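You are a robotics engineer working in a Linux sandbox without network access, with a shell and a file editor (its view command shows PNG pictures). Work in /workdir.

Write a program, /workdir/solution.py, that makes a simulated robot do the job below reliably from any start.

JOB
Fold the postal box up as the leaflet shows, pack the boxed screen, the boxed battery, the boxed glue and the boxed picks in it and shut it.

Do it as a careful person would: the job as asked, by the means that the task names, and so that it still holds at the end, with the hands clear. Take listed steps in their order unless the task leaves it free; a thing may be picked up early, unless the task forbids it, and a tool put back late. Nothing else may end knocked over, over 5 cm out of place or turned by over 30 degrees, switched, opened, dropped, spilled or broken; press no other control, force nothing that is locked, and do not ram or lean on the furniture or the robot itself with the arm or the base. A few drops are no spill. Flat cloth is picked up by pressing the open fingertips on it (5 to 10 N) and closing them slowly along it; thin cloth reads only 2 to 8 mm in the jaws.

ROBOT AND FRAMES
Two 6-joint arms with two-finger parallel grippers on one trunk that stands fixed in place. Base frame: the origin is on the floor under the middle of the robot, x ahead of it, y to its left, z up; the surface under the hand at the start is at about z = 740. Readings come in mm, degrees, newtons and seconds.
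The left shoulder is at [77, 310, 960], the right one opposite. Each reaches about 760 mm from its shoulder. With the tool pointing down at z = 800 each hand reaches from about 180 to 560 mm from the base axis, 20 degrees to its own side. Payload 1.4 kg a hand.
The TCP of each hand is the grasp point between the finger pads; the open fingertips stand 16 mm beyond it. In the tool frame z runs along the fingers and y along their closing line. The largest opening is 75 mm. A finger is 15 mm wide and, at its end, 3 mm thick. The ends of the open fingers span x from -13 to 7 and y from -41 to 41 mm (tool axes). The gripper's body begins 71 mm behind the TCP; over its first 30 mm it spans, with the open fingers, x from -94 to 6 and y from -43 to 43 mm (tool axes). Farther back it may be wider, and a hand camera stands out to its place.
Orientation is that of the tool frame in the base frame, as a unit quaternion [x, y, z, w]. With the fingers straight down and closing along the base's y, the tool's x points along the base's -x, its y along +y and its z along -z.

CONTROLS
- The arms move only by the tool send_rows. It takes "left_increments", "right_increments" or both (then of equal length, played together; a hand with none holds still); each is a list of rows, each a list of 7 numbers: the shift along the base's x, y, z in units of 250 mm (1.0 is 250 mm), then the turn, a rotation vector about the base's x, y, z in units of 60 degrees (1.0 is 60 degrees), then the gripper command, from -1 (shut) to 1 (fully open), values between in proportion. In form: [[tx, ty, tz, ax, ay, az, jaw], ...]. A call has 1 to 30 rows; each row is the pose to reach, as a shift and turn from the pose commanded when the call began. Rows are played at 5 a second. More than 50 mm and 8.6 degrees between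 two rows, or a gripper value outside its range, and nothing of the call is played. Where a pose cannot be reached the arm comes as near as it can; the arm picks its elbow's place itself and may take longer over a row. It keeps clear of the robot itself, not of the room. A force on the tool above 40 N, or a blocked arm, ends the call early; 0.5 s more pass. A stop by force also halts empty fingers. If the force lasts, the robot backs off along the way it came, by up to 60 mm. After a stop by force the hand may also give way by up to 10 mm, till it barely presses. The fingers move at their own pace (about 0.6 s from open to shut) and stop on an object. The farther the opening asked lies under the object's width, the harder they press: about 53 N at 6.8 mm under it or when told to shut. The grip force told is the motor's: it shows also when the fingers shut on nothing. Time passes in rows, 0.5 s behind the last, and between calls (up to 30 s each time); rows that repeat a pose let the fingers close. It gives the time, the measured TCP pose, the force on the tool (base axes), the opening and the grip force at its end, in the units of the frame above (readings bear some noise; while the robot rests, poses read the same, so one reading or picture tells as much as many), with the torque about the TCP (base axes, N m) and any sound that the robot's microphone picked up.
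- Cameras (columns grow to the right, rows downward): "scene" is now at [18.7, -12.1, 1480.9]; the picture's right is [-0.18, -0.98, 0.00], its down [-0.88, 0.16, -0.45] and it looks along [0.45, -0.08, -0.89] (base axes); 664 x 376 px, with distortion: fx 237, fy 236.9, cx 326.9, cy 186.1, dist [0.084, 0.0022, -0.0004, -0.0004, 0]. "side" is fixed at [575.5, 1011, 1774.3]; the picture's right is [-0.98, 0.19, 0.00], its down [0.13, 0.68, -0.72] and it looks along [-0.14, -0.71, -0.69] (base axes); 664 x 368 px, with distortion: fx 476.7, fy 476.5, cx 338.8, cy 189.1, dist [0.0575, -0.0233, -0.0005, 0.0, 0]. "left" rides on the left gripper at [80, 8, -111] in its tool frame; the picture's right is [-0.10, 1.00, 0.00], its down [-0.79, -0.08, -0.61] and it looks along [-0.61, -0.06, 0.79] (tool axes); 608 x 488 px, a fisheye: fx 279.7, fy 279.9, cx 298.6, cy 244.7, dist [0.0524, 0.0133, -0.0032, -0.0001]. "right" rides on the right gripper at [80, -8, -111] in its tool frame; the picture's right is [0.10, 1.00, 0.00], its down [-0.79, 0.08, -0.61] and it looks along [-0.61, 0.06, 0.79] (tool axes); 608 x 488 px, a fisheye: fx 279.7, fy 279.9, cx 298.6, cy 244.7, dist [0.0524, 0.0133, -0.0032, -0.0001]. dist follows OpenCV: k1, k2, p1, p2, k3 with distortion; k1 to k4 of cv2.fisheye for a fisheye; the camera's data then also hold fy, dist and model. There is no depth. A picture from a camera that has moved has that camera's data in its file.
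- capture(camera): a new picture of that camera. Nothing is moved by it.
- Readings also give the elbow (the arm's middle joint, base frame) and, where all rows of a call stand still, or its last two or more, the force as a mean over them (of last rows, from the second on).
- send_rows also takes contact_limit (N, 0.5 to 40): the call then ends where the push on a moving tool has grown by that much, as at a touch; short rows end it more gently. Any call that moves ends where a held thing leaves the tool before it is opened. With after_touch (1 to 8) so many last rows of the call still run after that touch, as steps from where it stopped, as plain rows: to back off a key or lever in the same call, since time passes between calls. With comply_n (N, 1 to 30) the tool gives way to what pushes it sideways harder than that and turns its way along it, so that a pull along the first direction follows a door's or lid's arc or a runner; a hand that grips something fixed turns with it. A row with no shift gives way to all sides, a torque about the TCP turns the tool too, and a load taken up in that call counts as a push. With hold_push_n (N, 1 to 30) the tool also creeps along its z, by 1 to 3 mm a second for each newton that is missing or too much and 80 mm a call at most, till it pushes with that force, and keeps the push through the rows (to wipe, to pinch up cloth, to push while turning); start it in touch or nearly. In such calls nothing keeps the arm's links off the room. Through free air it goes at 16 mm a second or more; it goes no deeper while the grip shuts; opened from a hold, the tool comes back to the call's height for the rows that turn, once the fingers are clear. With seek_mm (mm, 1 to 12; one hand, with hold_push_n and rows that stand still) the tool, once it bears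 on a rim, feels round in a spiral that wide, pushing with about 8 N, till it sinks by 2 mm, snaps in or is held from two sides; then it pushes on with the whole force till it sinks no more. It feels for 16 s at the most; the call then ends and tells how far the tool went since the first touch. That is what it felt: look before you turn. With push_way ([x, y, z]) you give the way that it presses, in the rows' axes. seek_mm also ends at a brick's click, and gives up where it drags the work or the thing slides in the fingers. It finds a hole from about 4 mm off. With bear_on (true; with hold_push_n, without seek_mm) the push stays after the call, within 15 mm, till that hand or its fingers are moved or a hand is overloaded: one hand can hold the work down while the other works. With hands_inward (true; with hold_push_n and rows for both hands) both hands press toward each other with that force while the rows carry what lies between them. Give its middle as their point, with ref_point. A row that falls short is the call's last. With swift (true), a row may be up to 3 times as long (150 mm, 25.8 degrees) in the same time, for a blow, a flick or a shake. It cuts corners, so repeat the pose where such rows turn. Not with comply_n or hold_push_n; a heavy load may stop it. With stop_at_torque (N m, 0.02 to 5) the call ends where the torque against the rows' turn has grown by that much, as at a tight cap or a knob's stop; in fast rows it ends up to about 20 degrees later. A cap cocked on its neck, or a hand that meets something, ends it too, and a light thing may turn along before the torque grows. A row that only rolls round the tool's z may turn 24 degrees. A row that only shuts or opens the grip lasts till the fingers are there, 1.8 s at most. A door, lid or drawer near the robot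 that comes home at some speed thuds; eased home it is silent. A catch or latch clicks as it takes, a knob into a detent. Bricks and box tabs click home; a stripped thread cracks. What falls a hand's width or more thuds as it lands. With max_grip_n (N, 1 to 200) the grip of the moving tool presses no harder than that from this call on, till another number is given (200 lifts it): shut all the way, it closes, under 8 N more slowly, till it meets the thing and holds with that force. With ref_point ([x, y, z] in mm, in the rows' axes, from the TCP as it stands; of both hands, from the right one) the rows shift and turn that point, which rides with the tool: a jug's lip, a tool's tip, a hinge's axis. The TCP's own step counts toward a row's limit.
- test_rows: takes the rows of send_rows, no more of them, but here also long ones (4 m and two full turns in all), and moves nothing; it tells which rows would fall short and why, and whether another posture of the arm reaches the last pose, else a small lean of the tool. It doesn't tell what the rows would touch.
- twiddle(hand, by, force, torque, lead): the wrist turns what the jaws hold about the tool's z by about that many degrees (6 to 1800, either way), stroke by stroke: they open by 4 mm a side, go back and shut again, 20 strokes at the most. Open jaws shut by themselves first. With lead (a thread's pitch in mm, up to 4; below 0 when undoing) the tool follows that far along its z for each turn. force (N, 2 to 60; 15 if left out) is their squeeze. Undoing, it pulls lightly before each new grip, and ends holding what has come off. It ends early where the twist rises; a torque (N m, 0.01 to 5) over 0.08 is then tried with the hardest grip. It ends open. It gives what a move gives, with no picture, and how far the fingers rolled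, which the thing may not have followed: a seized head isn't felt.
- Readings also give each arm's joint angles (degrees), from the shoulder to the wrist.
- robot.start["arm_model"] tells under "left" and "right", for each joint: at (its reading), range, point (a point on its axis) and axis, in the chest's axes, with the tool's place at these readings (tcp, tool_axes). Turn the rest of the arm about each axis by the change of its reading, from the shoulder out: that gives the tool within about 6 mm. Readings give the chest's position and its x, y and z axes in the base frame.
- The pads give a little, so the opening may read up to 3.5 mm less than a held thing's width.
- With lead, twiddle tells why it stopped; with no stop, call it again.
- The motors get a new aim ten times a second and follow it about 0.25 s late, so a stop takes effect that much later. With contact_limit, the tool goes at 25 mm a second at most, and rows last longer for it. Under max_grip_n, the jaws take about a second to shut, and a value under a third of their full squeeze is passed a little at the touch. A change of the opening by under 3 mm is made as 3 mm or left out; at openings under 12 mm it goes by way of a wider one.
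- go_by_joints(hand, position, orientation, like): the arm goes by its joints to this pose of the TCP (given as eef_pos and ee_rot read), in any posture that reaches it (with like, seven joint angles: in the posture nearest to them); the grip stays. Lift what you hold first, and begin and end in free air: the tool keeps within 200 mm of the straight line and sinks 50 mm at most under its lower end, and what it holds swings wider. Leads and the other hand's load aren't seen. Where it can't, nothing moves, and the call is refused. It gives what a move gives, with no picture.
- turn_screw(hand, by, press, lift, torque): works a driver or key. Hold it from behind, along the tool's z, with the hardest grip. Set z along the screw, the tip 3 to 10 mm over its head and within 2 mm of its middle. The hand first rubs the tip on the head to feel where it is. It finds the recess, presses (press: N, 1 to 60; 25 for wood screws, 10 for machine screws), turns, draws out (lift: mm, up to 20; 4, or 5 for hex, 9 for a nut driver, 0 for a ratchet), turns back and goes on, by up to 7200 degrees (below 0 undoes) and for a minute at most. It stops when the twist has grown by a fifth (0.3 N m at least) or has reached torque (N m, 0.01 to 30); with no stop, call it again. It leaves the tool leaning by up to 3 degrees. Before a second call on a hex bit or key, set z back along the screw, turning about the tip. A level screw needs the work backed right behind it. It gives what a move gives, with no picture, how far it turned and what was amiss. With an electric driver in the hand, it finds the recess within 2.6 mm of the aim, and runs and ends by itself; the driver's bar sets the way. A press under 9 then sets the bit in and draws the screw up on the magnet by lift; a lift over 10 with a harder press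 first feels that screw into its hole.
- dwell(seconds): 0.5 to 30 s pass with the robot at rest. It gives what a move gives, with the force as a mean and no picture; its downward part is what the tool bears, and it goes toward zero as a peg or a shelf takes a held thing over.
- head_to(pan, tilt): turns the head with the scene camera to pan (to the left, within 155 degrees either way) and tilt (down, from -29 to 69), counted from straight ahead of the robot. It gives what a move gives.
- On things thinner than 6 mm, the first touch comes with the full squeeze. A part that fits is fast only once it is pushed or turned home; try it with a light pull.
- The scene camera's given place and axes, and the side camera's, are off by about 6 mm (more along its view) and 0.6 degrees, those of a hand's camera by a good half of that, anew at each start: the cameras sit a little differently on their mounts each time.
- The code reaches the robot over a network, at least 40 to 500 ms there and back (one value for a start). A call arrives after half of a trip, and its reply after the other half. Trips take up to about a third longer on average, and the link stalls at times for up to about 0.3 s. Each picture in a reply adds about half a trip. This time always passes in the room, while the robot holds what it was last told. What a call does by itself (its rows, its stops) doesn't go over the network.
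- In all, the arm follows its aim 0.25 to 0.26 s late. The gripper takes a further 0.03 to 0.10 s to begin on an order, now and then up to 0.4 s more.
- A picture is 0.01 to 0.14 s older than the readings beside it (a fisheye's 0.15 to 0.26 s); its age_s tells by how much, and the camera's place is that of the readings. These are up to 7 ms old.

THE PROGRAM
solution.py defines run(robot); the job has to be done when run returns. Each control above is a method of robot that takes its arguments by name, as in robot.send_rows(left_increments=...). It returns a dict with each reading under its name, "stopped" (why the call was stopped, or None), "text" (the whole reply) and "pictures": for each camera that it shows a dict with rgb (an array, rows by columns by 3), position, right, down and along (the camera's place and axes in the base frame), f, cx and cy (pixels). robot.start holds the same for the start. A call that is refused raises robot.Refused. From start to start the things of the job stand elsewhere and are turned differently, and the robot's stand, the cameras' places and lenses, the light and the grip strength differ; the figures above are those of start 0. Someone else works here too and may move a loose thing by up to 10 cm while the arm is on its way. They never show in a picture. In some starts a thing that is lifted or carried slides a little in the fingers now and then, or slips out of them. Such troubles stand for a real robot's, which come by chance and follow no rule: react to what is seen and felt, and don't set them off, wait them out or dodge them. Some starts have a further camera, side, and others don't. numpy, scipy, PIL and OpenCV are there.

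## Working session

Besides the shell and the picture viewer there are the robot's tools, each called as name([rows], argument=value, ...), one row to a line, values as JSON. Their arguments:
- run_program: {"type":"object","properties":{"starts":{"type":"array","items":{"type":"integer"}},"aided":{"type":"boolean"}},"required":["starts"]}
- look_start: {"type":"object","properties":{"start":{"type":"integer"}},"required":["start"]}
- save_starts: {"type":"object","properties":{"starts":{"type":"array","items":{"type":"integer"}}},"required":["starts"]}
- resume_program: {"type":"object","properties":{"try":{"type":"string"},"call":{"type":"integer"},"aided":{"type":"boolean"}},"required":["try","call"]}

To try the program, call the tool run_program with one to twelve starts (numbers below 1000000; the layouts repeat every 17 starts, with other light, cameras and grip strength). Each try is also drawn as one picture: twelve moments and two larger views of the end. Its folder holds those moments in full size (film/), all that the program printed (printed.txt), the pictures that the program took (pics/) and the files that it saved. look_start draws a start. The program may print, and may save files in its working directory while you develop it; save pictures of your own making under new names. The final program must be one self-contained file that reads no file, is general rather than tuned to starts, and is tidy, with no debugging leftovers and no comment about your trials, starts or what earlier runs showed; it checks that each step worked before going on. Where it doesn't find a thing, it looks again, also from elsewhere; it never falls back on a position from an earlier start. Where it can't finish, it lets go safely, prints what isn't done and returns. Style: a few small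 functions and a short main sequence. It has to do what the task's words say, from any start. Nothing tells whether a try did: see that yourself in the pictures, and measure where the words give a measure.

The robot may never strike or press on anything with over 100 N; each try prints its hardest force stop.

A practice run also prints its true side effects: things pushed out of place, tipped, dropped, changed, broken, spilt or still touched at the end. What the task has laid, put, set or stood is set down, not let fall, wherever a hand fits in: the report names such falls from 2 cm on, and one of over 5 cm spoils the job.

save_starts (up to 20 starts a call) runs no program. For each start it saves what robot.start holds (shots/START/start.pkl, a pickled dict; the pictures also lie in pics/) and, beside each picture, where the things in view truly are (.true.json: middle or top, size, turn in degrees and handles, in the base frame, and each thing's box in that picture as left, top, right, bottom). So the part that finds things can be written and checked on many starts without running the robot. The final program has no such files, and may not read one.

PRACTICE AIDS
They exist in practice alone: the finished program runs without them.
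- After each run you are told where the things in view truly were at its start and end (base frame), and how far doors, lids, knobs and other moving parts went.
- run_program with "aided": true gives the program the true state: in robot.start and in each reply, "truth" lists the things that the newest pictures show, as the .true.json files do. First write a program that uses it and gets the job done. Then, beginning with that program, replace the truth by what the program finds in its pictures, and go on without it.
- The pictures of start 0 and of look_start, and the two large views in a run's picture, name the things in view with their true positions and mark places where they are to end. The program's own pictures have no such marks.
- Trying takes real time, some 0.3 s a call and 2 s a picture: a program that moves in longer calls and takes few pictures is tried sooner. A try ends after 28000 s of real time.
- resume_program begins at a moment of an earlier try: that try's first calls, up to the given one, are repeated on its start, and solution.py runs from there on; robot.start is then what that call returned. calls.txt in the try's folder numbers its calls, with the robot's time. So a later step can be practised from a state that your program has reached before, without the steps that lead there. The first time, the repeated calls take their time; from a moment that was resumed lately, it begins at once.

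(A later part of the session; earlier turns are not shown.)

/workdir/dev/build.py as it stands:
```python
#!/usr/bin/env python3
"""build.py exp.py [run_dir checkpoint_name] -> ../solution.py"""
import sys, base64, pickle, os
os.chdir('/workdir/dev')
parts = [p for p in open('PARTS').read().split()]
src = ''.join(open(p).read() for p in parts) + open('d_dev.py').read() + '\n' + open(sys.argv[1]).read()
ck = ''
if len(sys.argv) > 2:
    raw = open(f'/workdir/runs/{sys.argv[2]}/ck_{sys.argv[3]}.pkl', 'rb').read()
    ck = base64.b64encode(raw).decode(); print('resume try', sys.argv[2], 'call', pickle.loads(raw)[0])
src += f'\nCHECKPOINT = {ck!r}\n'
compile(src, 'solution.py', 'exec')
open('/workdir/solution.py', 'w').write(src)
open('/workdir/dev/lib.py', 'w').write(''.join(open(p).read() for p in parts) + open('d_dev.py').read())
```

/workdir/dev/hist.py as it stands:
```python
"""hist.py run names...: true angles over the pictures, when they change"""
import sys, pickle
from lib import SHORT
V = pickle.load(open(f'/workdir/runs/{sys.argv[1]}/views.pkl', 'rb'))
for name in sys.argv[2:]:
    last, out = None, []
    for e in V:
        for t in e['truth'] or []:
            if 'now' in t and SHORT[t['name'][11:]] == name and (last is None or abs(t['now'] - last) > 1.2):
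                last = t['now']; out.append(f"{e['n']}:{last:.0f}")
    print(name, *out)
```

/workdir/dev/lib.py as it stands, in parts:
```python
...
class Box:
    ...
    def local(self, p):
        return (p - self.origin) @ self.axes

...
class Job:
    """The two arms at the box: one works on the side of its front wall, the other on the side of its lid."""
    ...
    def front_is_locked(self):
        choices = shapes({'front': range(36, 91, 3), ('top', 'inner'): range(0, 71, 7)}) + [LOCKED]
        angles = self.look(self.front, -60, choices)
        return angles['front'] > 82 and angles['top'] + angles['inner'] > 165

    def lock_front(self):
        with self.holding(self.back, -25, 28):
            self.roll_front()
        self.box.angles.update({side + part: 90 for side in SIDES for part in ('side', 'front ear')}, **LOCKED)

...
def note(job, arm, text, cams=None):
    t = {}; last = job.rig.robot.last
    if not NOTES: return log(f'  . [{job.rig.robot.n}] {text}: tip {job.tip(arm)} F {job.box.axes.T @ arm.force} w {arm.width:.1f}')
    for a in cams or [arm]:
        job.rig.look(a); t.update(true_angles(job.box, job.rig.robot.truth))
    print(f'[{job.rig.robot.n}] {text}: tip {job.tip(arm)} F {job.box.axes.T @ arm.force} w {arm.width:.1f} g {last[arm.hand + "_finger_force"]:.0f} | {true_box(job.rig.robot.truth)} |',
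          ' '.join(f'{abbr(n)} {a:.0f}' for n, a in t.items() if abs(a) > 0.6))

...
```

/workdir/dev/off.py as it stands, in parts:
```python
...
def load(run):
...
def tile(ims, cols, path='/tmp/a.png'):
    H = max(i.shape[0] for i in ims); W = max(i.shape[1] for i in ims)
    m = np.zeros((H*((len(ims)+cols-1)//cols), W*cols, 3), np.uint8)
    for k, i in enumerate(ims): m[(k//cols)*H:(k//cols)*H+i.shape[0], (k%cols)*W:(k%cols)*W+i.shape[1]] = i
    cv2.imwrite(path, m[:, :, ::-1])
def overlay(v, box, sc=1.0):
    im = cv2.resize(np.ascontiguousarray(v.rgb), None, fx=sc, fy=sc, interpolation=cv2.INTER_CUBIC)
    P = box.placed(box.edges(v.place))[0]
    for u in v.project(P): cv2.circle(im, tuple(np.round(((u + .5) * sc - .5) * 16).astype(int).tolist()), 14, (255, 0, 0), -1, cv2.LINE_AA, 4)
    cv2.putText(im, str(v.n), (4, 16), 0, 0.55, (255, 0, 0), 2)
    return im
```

```bash
cd /workdir/dev && ./py hist.py 072_start42 Wl Wr L B EBl EBr; grep -h 'lid over\|ajar' /workdir/runs/072_*/log.txt | cut -c1-170; cat > t1.py <<'E'
from off import *
ims=[]
for run, ns in (('072_start42',(432,439)),('072_start43',(140,186,188)),('072_start40',(250,270, 313))):
    rig, views = load(run)
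    for v in views:
        if v.n in ns: ims.append(overlay(v, v.prior, 0.8) if v.prior else cv2.resize(v.rgb, None, fx=0.8, fy=0.8))
tile(ims, 4)
E
./py t1.py
```

```text
Wl 9:0 294:10 306:93 449:91
Wr 3:0 320:18 332:92 449:91
L 3:0 376:4 439:36 449:48 469:59 480:48
B 5:-0 270:36 282:4 306:5 357:6 378:38 439:91 451:50 469:68 482:51
EBl 7:0 166:-37 186:85 439:91 482:87
EBr 3:0 166:-38 186:86 439:91 451:87 469:92 482:87
  . [464] lid over: tip [-21.1  64.5  54.8] F [-1.   1.9  2.2] w 74.9
[466] ajar [392.4  26.6 740. ] 55.5 47 394,23,741 177 t0 {'lid': 54.3, 'flap': 50.2, 'near wing': 90.2, 'far wing': 90.7}
  . [492] lid over: tip [-21.4  65.4  53.6] F [-1.   1.8  1.5] w 75.1
[494] ajar [389.8  33.8 740. ] 49.5 46 388,31,741 178 t0 {'lid': 48.3, 'flap': 48.4, 'near wing': 89.7, 'far wing': 90.4}
  . [464] lid over: tip [-21.3  63.4  55.3] F [0.2 1.5 3.1] w 74.5
[466] ajar [391.2  35.  740. ] 51.75 47 390,32,741 179 t0 {'lid': 50.6, 'flap': 49.1, 'near wing': 90.7, 'far wing': 91.5}
  . [532] lid over: tip [-19.5  64.6  54.9] F [0.1 1.9 2.2] w 73.1
[534] ajar [392.   28.9 740. ] 55.0 50 400,25,741 177 t0 {'lid': 54.2, 'flap': 51.1, 'near wing': 89.0, 'far wing': 90.5}
  . [511] lid over: tip [-21.7  64.3  53.7] F [-1.7  1.8  2.7] w 74.5
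[513] ajar [392.4 -19.9 740. ] 56.25 49 384,-23,741 1 t0 {'lid': 55.1, 'flap': 51.0, 'near wing': 90.5, 'far wing': 92.3}
  . [434] lid over: tip [-20.3  64.8  54.4] F [-1.4  1.9  3.2] w 75.0
[436] ajar [392.   15.6 740. ] 54.5 49 387,24,741 179 t0 {'lid': 53.4, 'flap': 50.3, 'near wing': 90.3, 'far wing': 89.4}
  . [441] lid over: tip [-22.   64.9  52.7] F [-1.4  2.3  1.7] w 74.5
[443] ajar [392.  -29.2 740. ] 57.0 49 386,-34,741 -1 t0 {'lid': 55.9, 'flap': 51.0, 'near wing': 91.6, 'far wing': 92.4}
  . [437] lid over: tip [-21.4  67.1  53.3] F [-0.8  4.6  3.4] w 73.0
[439] ajar [386.   53.9 740. ] 71.25 29 393,57,741 178 t0 {'lid': 35.6, 'flap': 48.4, 'near wing': 92.5}
  . [467] lid over: tip [-21.4  58.3  64.1] F [1.3 2.5 8.3] w 73.2
[469] ajar [384.8  36.1 740. ] 67.25 35 393,86,741 179 t0 {'lid': 58.7, 'near wing': 90.1, 'flap': -1.8, 'far wing': 90.1}
  . [514] lid over: tip [-21.1  64.7  52.4] F [-0.   2.1  2.3] w 72.8
[516] ajar [391.   28.5 740. ] 59.5 47 391,29,741 -180 t0 {'lid': 58.3, 'flap': 49.9, 'near wing': 90.4, 'far wing': 91.5}
  . [458] lid over: tip [-20.7  64.2  53.5] F [-0.3  2.   2.2] w 74.5
[460] ajar [392.5 -34.7 740. ] 52.75 54 392,-36,741 0 t0 {'lid': 52.4, 'flap': 51.1, 'near wing': 90.6, 'far wing': 91.1}
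```

View /tmp/a.png

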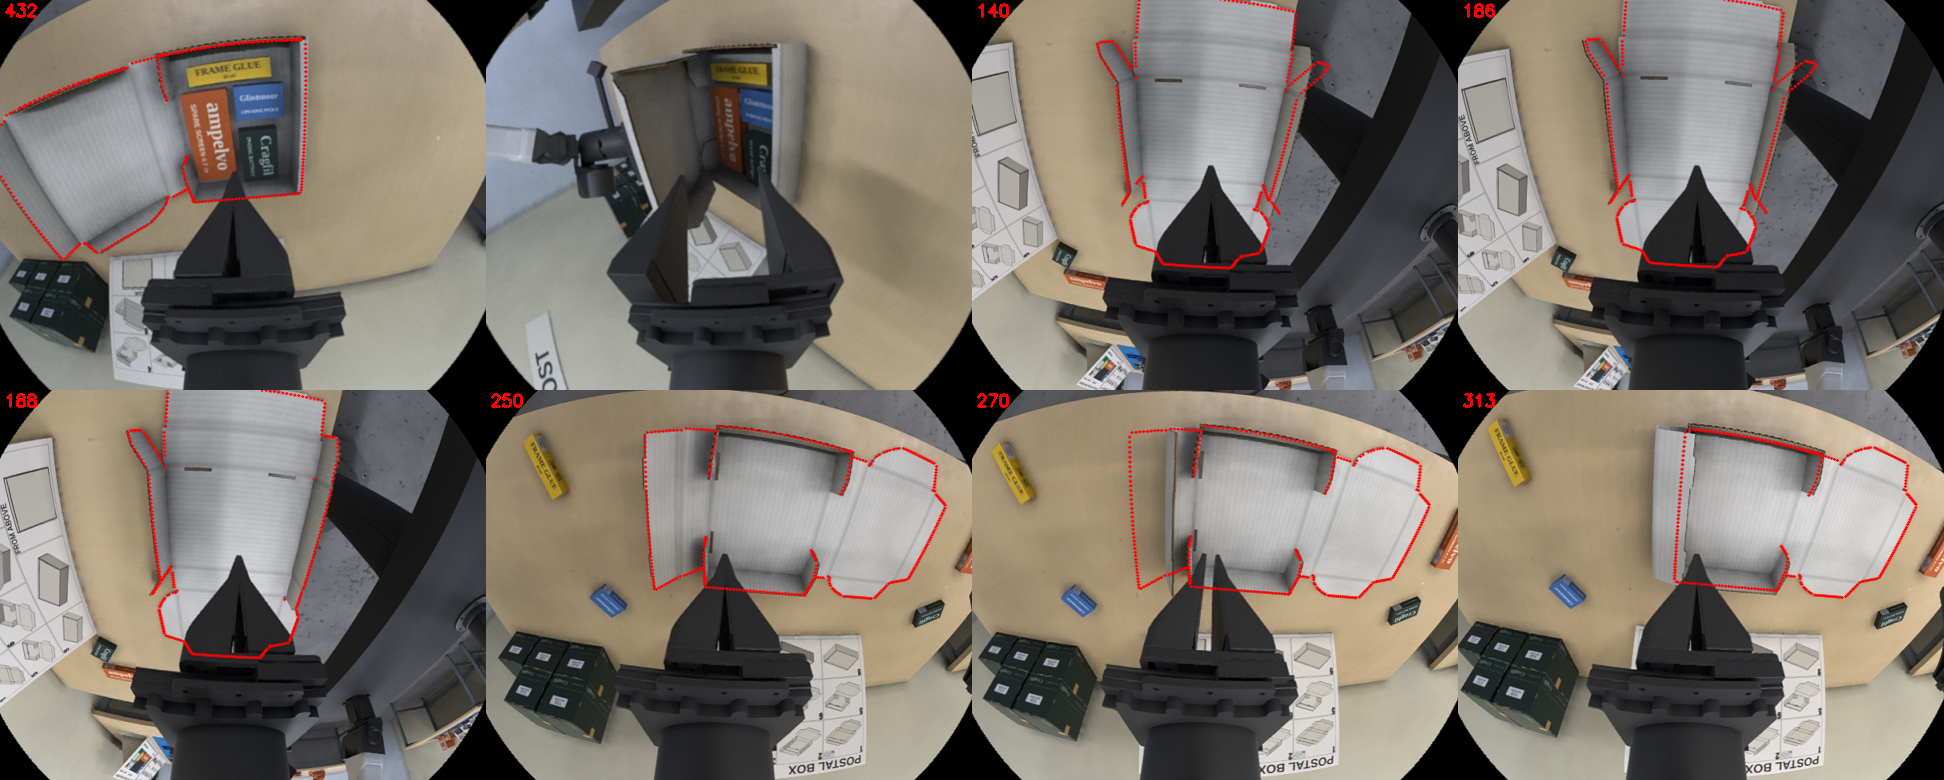

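```bash
cd /workdir/runs && for d in 072_*; do echo "$d"; sed -n '/== 0 /,/== 2 /p' $d/log.txt | grep 'pushed:\|look.*[NF]S [0-9]*/' | sed 's/.*pushed: tip/   P/; s/.*q[0-9.]* | \([^|]*\)|.*\([NF]S [0-9]*\/[-0-9]*\).*/ \2/' | tr -d '\n' | sed 's/ w 7[0-9.]*//g; s/  */ /g'; echo; done; cd ../dev; ./lg 072_start43 | sed -n '/== 1 /,/== 2 /p' | grep '^  \. '
```

```text
072_start34
 FS 0/0 FS 17/19 P [ 27.6 -40.9 13.3] F [ 2. -0.9 25. ] FS 84/84 NS 0/0 NS 17/19 P [-27.6 -33.5 18.9] F [-0.9 0.6 24.7] NS 85/85
072_start35
 FS 0/0 FS 17/18 P [ 28.1 -40.4 12.6] F [ 1.6 -1.3 26.6] FS 84/84 NS 0/0 NS 0/0 NS 17/19 P [-40.9 -35.6 17.3] F [-1.8 0.3 29.2] NS 80/79 P [-33.6 -36.7 13.1] F [-2. -0.2 29.5] NS 90/90
072_start36
 FS 0/0 FS 17/18 P [ 23.8 -40. 13.7] F [ 2.4 -2.6 24.7] FS 85/85 NS 0/0 NS 17/18 P [-29.6 -34.4 18.7] F [ 0.4 -0.1 24.2] NS 82/83 P [-31.1 -35.8 15.5] F [-1.6 0.2 28.7] NS 90/90
072_start37
 FS 0/0 FS 18/18 P [ 23.3 -40. 13.6] F [ 2.7 -1.9 24.8] FS 85/85 NS 0/0 NS 16/18 P [-37.4 -35.1 18. ] F [-0.9 -0. 27.5] NS 81/81 P [-32.5 -35.5 14.2] F [-1.1 -0. 29.5] NS 89/90
072_start38
 FS 0/0 FS 17/17 P [ 30.3 -42.4 12.4] F [ 1.3 -0.7 25.7] FS 84/84 NS 15/17 P [-26.5 -34.4 18. ] F [-0. 0.5 23. ] NS 84/84
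072_start39
 FS 0/0 FS 20/22 P [ 27.6 -42.5 9.5] F [ 0.9 -0.6 27. ] FS 85/86 NS 0/0 NS 19/21 P [-26.8 -35.3 17.5] F [-3.2 -0.3 30.2] NS 86/86
072_start40
 FS 0/0 FS 8/1 P [ 43.3 -40.2 7.9] F [ 5.3 -0.3 17.4] FS 75/76 P [ 55.1 -38.7 1.9] F [ 8.5 1.6 12.4] FS 79/80 FS 79/80 P [ 55.4 -38.8 2.1] F [ 9. 1.3 12.7] FS 81/82 NS 0/0 NS 0/0 NS 13/15 P [-30.9 -34.8 17.6] F [-1.5 0.7 28.5] NS 84/84
072_start41
 FS 0/0 FS 0/0 FS 20/22 P [ 25.8 -44. 12.6] F [ 1.2 0.8 24. ] FS 86/86 NS 0/0 NS 17/21 P [-27.7 -36.2 19. ] F [-0.9 1.5 26.4] NS 85/85
072_start42
 FS 0/0 FS 19/21 P [ 26.1 -41.2 13.3] F [ 2.5 -1.3 24.3] FS 85/85 NS 0/0 NS 16/18 P [-27.6 -33.2 19. ] F [-1.4 0.3 24.6] NS 85/85
072_start43
 FS 0/0 FS 6/2 P [ 25.9 -39.3 13.6] F [ 3.2 -0.6 25.6] FS 85/84 NS 0/0 NS 0/0 P [-50.6 -36.4 12.6] F [-4.9 0.3 16.5] NS 75/75 NS 74/75 P [-61.3 -40.2 2.1] F [-6.1 1. 9.3] NS 78/78 P [-61.9 -40.1 1.9] F [-8.7 1.1 12.8] NS 79/79 P [-61.6 -40. 1.6] F [-6.7 0.6 14.5] NS 80/80
072_start44
 FS 0/0 FS 0/0 FS 17/17 P [ 24.6 -40.6 11.8] F [ 1.9 -0.6 26. ] FS 85/85 NS 0/0 NS 20/22 P [-29.1 -34.8 18.3] F [-1.7 -0.5 28.2] NS 84/84
072_start45
 FS 0/0 FS 18/18 P [ 22.5 -40.7 13.6] F [ 2.7 0.1 25. ] FS 86/85 NS 0/0 NS 13/15 P [-33.7 -35.8 19.2] F [ 0.9 0.8 23.2] NS 82/82 P [-31.7 -36.2 15.5] F [-1.9 0.5 28.7] NS 89/90
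  . [118] landed: tip [-126.6  -37.5   -1.4] F [-1.3  0.8 22.8] w 66.2
  . [119] closed: tip [-122.9  -36.9   -1.3] F [-0.3 -0.3 22.9] w 57.0
  . [120] roll 19 w 57.0: tip [-121.3  -36.     9.2] F [ 0.9  0.7 22.8] w 50.3
  . [122] landed: tip [-130.3  -37.     0.1] F [-1.7 -1.2 26.5] w 62.4
  . [123] closed: tip [-126.7  -36.7   -0.7] F [-1.   0.8 21.8] w 49.4
  . [124] roll 33 w 49.4: tip [-119.7  -36.3    7.8] F [-1.2  0.2 15.5] w 41.3
  . [134] pushed: tip [-50.6 -36.4  12.6] F [-4.9  0.3 16.5] w 74.8
  . [158] pushed: tip [-61.3 -40.2   2.1] F [-6.1  1.   9.3] w 75.0
  . [169] pushed: tip [-61.9 -40.1   1.9] F [-8.7  1.1 12.8] w 75.0
  . [180] pushed: tip [-61.6 -40.    1.6] F [-6.7  0.6 14.5] w 75.0
```

```bash
cd /workdir/runs && for d in 072_* 069_*; do echo -n "$d "; sed -n '/== 5 /,/== 6 /p' $d/log.txt | grep 'raised:\|down [0-9]*:' | head -4 | sed 's/.*: tip \[ *[-0-9.]* *\([-0-9.]*\) *\([-0-9.]*\) *\] F \[ *[-0-9.]* *\([-0-9.]*\) *\([-0-9.]*\) *\] w \([0-9.]*\)/(\1 \2 F \3 \4 w\5)/' | tr '\n' ' '; sed -n '/== 5 /,/== 6 /p' $d/log.txt | grep -c squeezed; done; cd ../dev; W=170 ./lg 072_start38 | sed -n '/== 5 /,/== 6 /p' | grep -v 'squeezed\|pushed\|opened\|off:\|slide'
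```

```text
072_start34 (-91.2 58.6 F -1.2 0.1 w44.6) (-76.7 39.8 F 1.1 7.8 w42.5) (-73.5 30.4 F 1.4 7.4 w32.4) (-71.2 27.9 F -4.7 9.7 w22.3) 1
072_start35 (-90. 58. F -2.2 0.6 w45.1) (-75.9 39.7 F 0.7 8.6 w41.9) (-72.6 30.4 F 0.2 7.1 w31.9) (-71. 27.7 F -4.7 5.4 w22.7) 1
072_start36 (-90.3 58.3 F -2.9 -0.6 w45.1) (-76.2 40.3 F 0.9 7.2 w42.2) (-75.3 28.7 F 0.4 4.8 w31.5) (-71.7 27.4 F -4.2 4.3 w23.3) 3
072_start37 (-90.8 58.1 F -1.5 -0.5 w44.8) (-76. 39.3 F 1.1 7.9 w42.6) (-74. 29.6 F 0.9 5.9 w32.5) (-71. 27.1 F -3.1 4.6 w22.7) 1
072_start38 (-92.4 57.6 F -1.7 0.4 w44.8) (-82. 38.5 F -4.4 13.5 w42.3) (-75.5 39.1 F -14.9 25.3 w32.2) (-91.6 56.9 F -1.4 0.4 w44.8) 3
072_start39 (-90.3 57.3 F -1.8 -0.8 w44.5) (-76.5 38.1 F 0.6 6.8 w42.5) (-73.8 28.6 F 1.2 9.4 w30.8) (-71.1 26.1 F -2.1 6.3 w21.5) 1
072_start40 (-92.7 57.4 F -2.6 -0.4 w44.9) (-77.3 40.2 F -0. 10. w42.0) (-71.3 40.6 F -11.5 23.8 w32.5) (-71.2 40.9 F -12.4 33.1 w24.4) 12
072_start41 (-92.5 57.7 F -1.7 0.9 w44.9) (-78.7 37.4 F 1.9 8. w41.9) (-74.7 31.6 F -0.7 10.7 w32.2) (-72.3 28.2 F -3.2 9. w21.6) 2
072_start42 (-90.3 59.1 F -3. 0.3 w44.9) (-78.2 36.3 F 1.2 7.4 w41.9) (-74.6 31.7 F -1.5 9.8 w31.9) (-72.1 28. F -4.2 7.4 w22.6) 1
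072_start43 0
072_start44 (-91.7 58.2 F -2.3 0.6 w44.5) (-76.5 39.7 F 0.5 8.5 w42.4) (-72.2 31.2 F -0.8 9.1 w32.5) (-70. 28.2 F -4.3 7.2 w22.9) 1
072_start45 (-91.5 58.6 F -1.8 0.5 w44.9) (-75.7 41.8 F 0.7 8.3 w42.1) (-73.3 31.8 F 0.9 7.4 w34.3) (-70.8 28.1 F -4.2 8.3 w22.1) 1
069_start17 (-91. 58. F -2.1 -0.3 w44.9) (-78. 39.4 F 0.9 7.3 w42.0) (-72.7 31.4 F 0.2 8.6 w32.3) (-71.5 27.7 F -4.9 6.4 w22.7) 1
069_start20 (-91.4 56.8 F -1.9 0.6 w44.7) (-76.9 38. F -0.1 6.9 w42.6) (-72.6 31.4 F -1.3 7.9 w32.1) (-71.1 27.4 F -5.6 8.8 w23.1) 1
069_start21 (-91.6 57.5 F -1. -0.1 w45.4) (-77.4 39.3 F 0.7 10.2 w42.5) (-74.1 31.5 F 0.5 9.2 w32.2) (-68.9 30. F -4.1 8.5 w23.0) 1
069_start23 (-91.3 57.5 F -2.5 0.1 w45.1) (-77.3 38.9 F 0.6 9.5 w42.3) (-73.9 31.6 F -1.8 10.1 w31.9) (-70.7 28.6 F -3.3 13.5 w22.1) 2
069_start24 (-92.4 58.7 F -2.1 0.3 w44.9) (-78.5 40.5 F 1. 10.1 w41.8) (-74.6 31.6 F 0.8 8.7 w32.5) (-69.4 30.6 F -3.5 10.9 w23.2) 2
069_start25 (-90.5 58. F -2.6 0.3 w44.9) (-77.1 39.9 F 1.5 9.2 w41.8) (-74.3 32. F -0.9 9.8 w31.6) (-71.3 29. F -3.7 8.2 w22.8) 1
069_start26 (-91.6 58.2 F -1.5 0.4 w44.5) (-75.6 40.8 F -0.1 9.4 w42.6) (-73.9 29.1 F 1.1 6. w31.5) (-70.8 27.8 F -3.1 6.5 w23.2) 1
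069_start27 (-91.3 57.2 F -1.6 -0.5 w44.7) (-76. 39.4 F 0.8 8.9 w42.6) (-72.7 31.1 F -1.7 8.1 w32.8) (-70.5 28.4 F -4. 7.3 w22.6) 1
069_start28 (-91.6 58.2 F -1.7 0.6 w44.9) (-76.4 39.4 F 0.7 8.3 w41.9) (-74. 33.1 F -0.9 9.5 w31.8) (-70.7 30.8 F -5.5 10.9 w23.2) 1
069_start29 (-92.1 57.9 F -2.4 0.6 w44.8) (-76.8 40. F 0.7 8.8 w41.8) (-73.9 29.2 F 1. 6.4 w32.2) (-70.5 27.8 F -2.8 9.9 w21.8) 1
069_start32 (-92.2 57.4 F -1. 0.2 w44.9) (-76. 41.1 F 1.3 9.4 w42.0) (-73.6 29.2 F 1.8 5.7 w32.2) (-70.1 26.8 F -3.8 5. w23.4) 2
069_start33 (-92.8 58. F -2.3 0.1 w45.0) (-76.2 41.1 F 1.7 9.7 w41.9) (-72.8 32.3 F 0.8 7.2 w32.0) (-69.7 29.3 F -5. 12.5 w22.1) 1
[202] == 5 lock the front wall
[204] look r [392.5 -22.5] -0.6 q0.87 | 385,-24,742 -1 t0 | front 43/43 top 4/8 inner 5/2
  . [209] raised: tip [-16.7 -92.4  57.6] F [ 0.4 -1.7  0.4] w 44.8
  . [210] down 80: tip [-15.5 -82.   38.5] F [-0.1 -4.4 13.5] w 42.3
  . [211] down 120: tip [-16.8 -75.5  39.1] F [  0.8 -14.9  25.3] w 32.2
   [212] stopped: stopped in row 8 (right hand): the force on the tool passed its limit at 40 N (the readings are from after the stop); the commanded pose is now the meas
HALT stopped in row 8 (right hand): the force on the tool passed its limit at 40 N (the readings are from after the stop); the commanded pose is now the measured one ['lo
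   [218] TIGHT hands 523 platform 161 joints 2
   [220] TIGHT hands 678 platform 174 joints 2
[221] look S [394.4  24.1] -1.7 q0.64 | 383,22,742 -3 t0 | 
[223] look r [390.2  25.7] -2.4 q0.88 | 383,22,742 -3 t0 | front 38/54 top 69/35 inner 70/2 NS 89/77
centre from [390.2  25.7  -2.4] off [  2.8 -53.7   2.4] shifts [  4.7 -53.7  -8.3 -53.4]
[234] look r [389.6 -18.3] -0.6 q0.78 | 382,-22,742 -1 t0 | top 68/34 inner 70/1 NS 90/77
[237] look r [389.4 -18.7] -0.6 q0.89 | 382,-22,742 -1 t0 | front 35/33 top 16/34 inner 17/1 NS 89/77
  . [242] raised: tip [-16.7 -91.6  56.9] F [-1.9 -1.4  0.4] w 44.8
  . [243] down 80: tip [-15.1 -78.1  37.6] F [-0.4  0.4  9.1] w 41.6
  . [244] down 120: tip [-15.9 -72.9  33.9] F [ 0.6 -3.6 13.1] w 32.5
  . [245] down 150: tip [-17.8 -70.8  39.2] F [  1.1 -12.2  28.6] w 27.3
   [246] stopped: stopped in row 5 (right hand): the force on the tool passed its limit at 44 N (the readings are from after the stop); the commanded pose is now the meas
HALT stopped in row 5 (right hand): the force on the tool passed its limit at 44 N (the readings are from after the stop); the commanded pose is now the measured one ['lo
   [252] TIGHT hands 487 platform 158 joints 2
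   [254] TIGHT hands 677 platform 170 joints 2
[255] look S [385.9  21.6] -3.6 q0.55 | 382,19,742 -3 t0 | 
[257] look r [390.4  23. ] -2.4 q0.85 | 382,19,742 -3 t0 | front 60/46 top 49/52 inner 50/11
centre from [390.4  23.   -2.4] off [  2.6 -51.    2.4] shifts [  4.4 -51.   -8.6 -50.7]
[268] look r [395.1 -21.8] 1.5 q0.67 | 384,-25,742 0 t0 | front 60/26 inner 50/10
[270] look r [394.2 -22. ] 1.6 q0.76 | 384,-25,742 0 t0 | front 39/26 top 21/50 inner 21/10
  . [275] raised: tip [-17.  -90.7  58.5] F [ 2.1 -0.8 -0.2] w 45.5
  . [276] down 80: tip [-16.  -79.9  33.8] F [ 1.  -1.4  8.3] w 42.0
  . [277] down 120: tip [-17.5 -77.1  34.3] F [  1.  -10.1  21. ] w 38.1
  . [278] down 150: tip [-18.7 -70.5  37.2] F [  1.5 -10.5  24.7] w 35.3
   [287] heard click, click
  . [291] ridge: tip [-15.8 -76.5  46. ] F [ 1.1 -0.4 27.3] w 0.0
[297] look r [389.5 -23.5] 0.4 q0.94 | 384,-26,742 1 t0 | front 87/89 top 94/91 inner 85/88
[297] == 6 raise the back wall
```

```bash
cd /workdir/dev && cat > e37.py <<'E'
NOTES = True
_go = Job.go
def go(self, arm, *steps, **options):
    if sys._getframe(1).f_code.co_name == 'roll_front' and options.get('max_grip_n') == 20 and options.get('step') == 6:
        for s in steps:
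            _go(self, arm, s, **dict(options, rest=0))
            p, R = arm.pose
            tips = [self.box.local(p + k * R[:, 1] * arm.width / 2)[1:] for k in (-1, 1)]
            note(self, arm, f'{s.p[1:]} tips {tips[0]} {tips[1]}', [self.back, self.front])
    else:
        _go(self, arm, *steps, **options)
Job.go = go
def main(robot, state):
    first, job, packer = state; rig = job.rig; rig.robot = robot
    job.front_is_locked()
    job.lock_front()
    job.front_is_locked()
E
python3 build.py e37.py 072_start38 5
```

```text
resume try 072_start38 call 202
```

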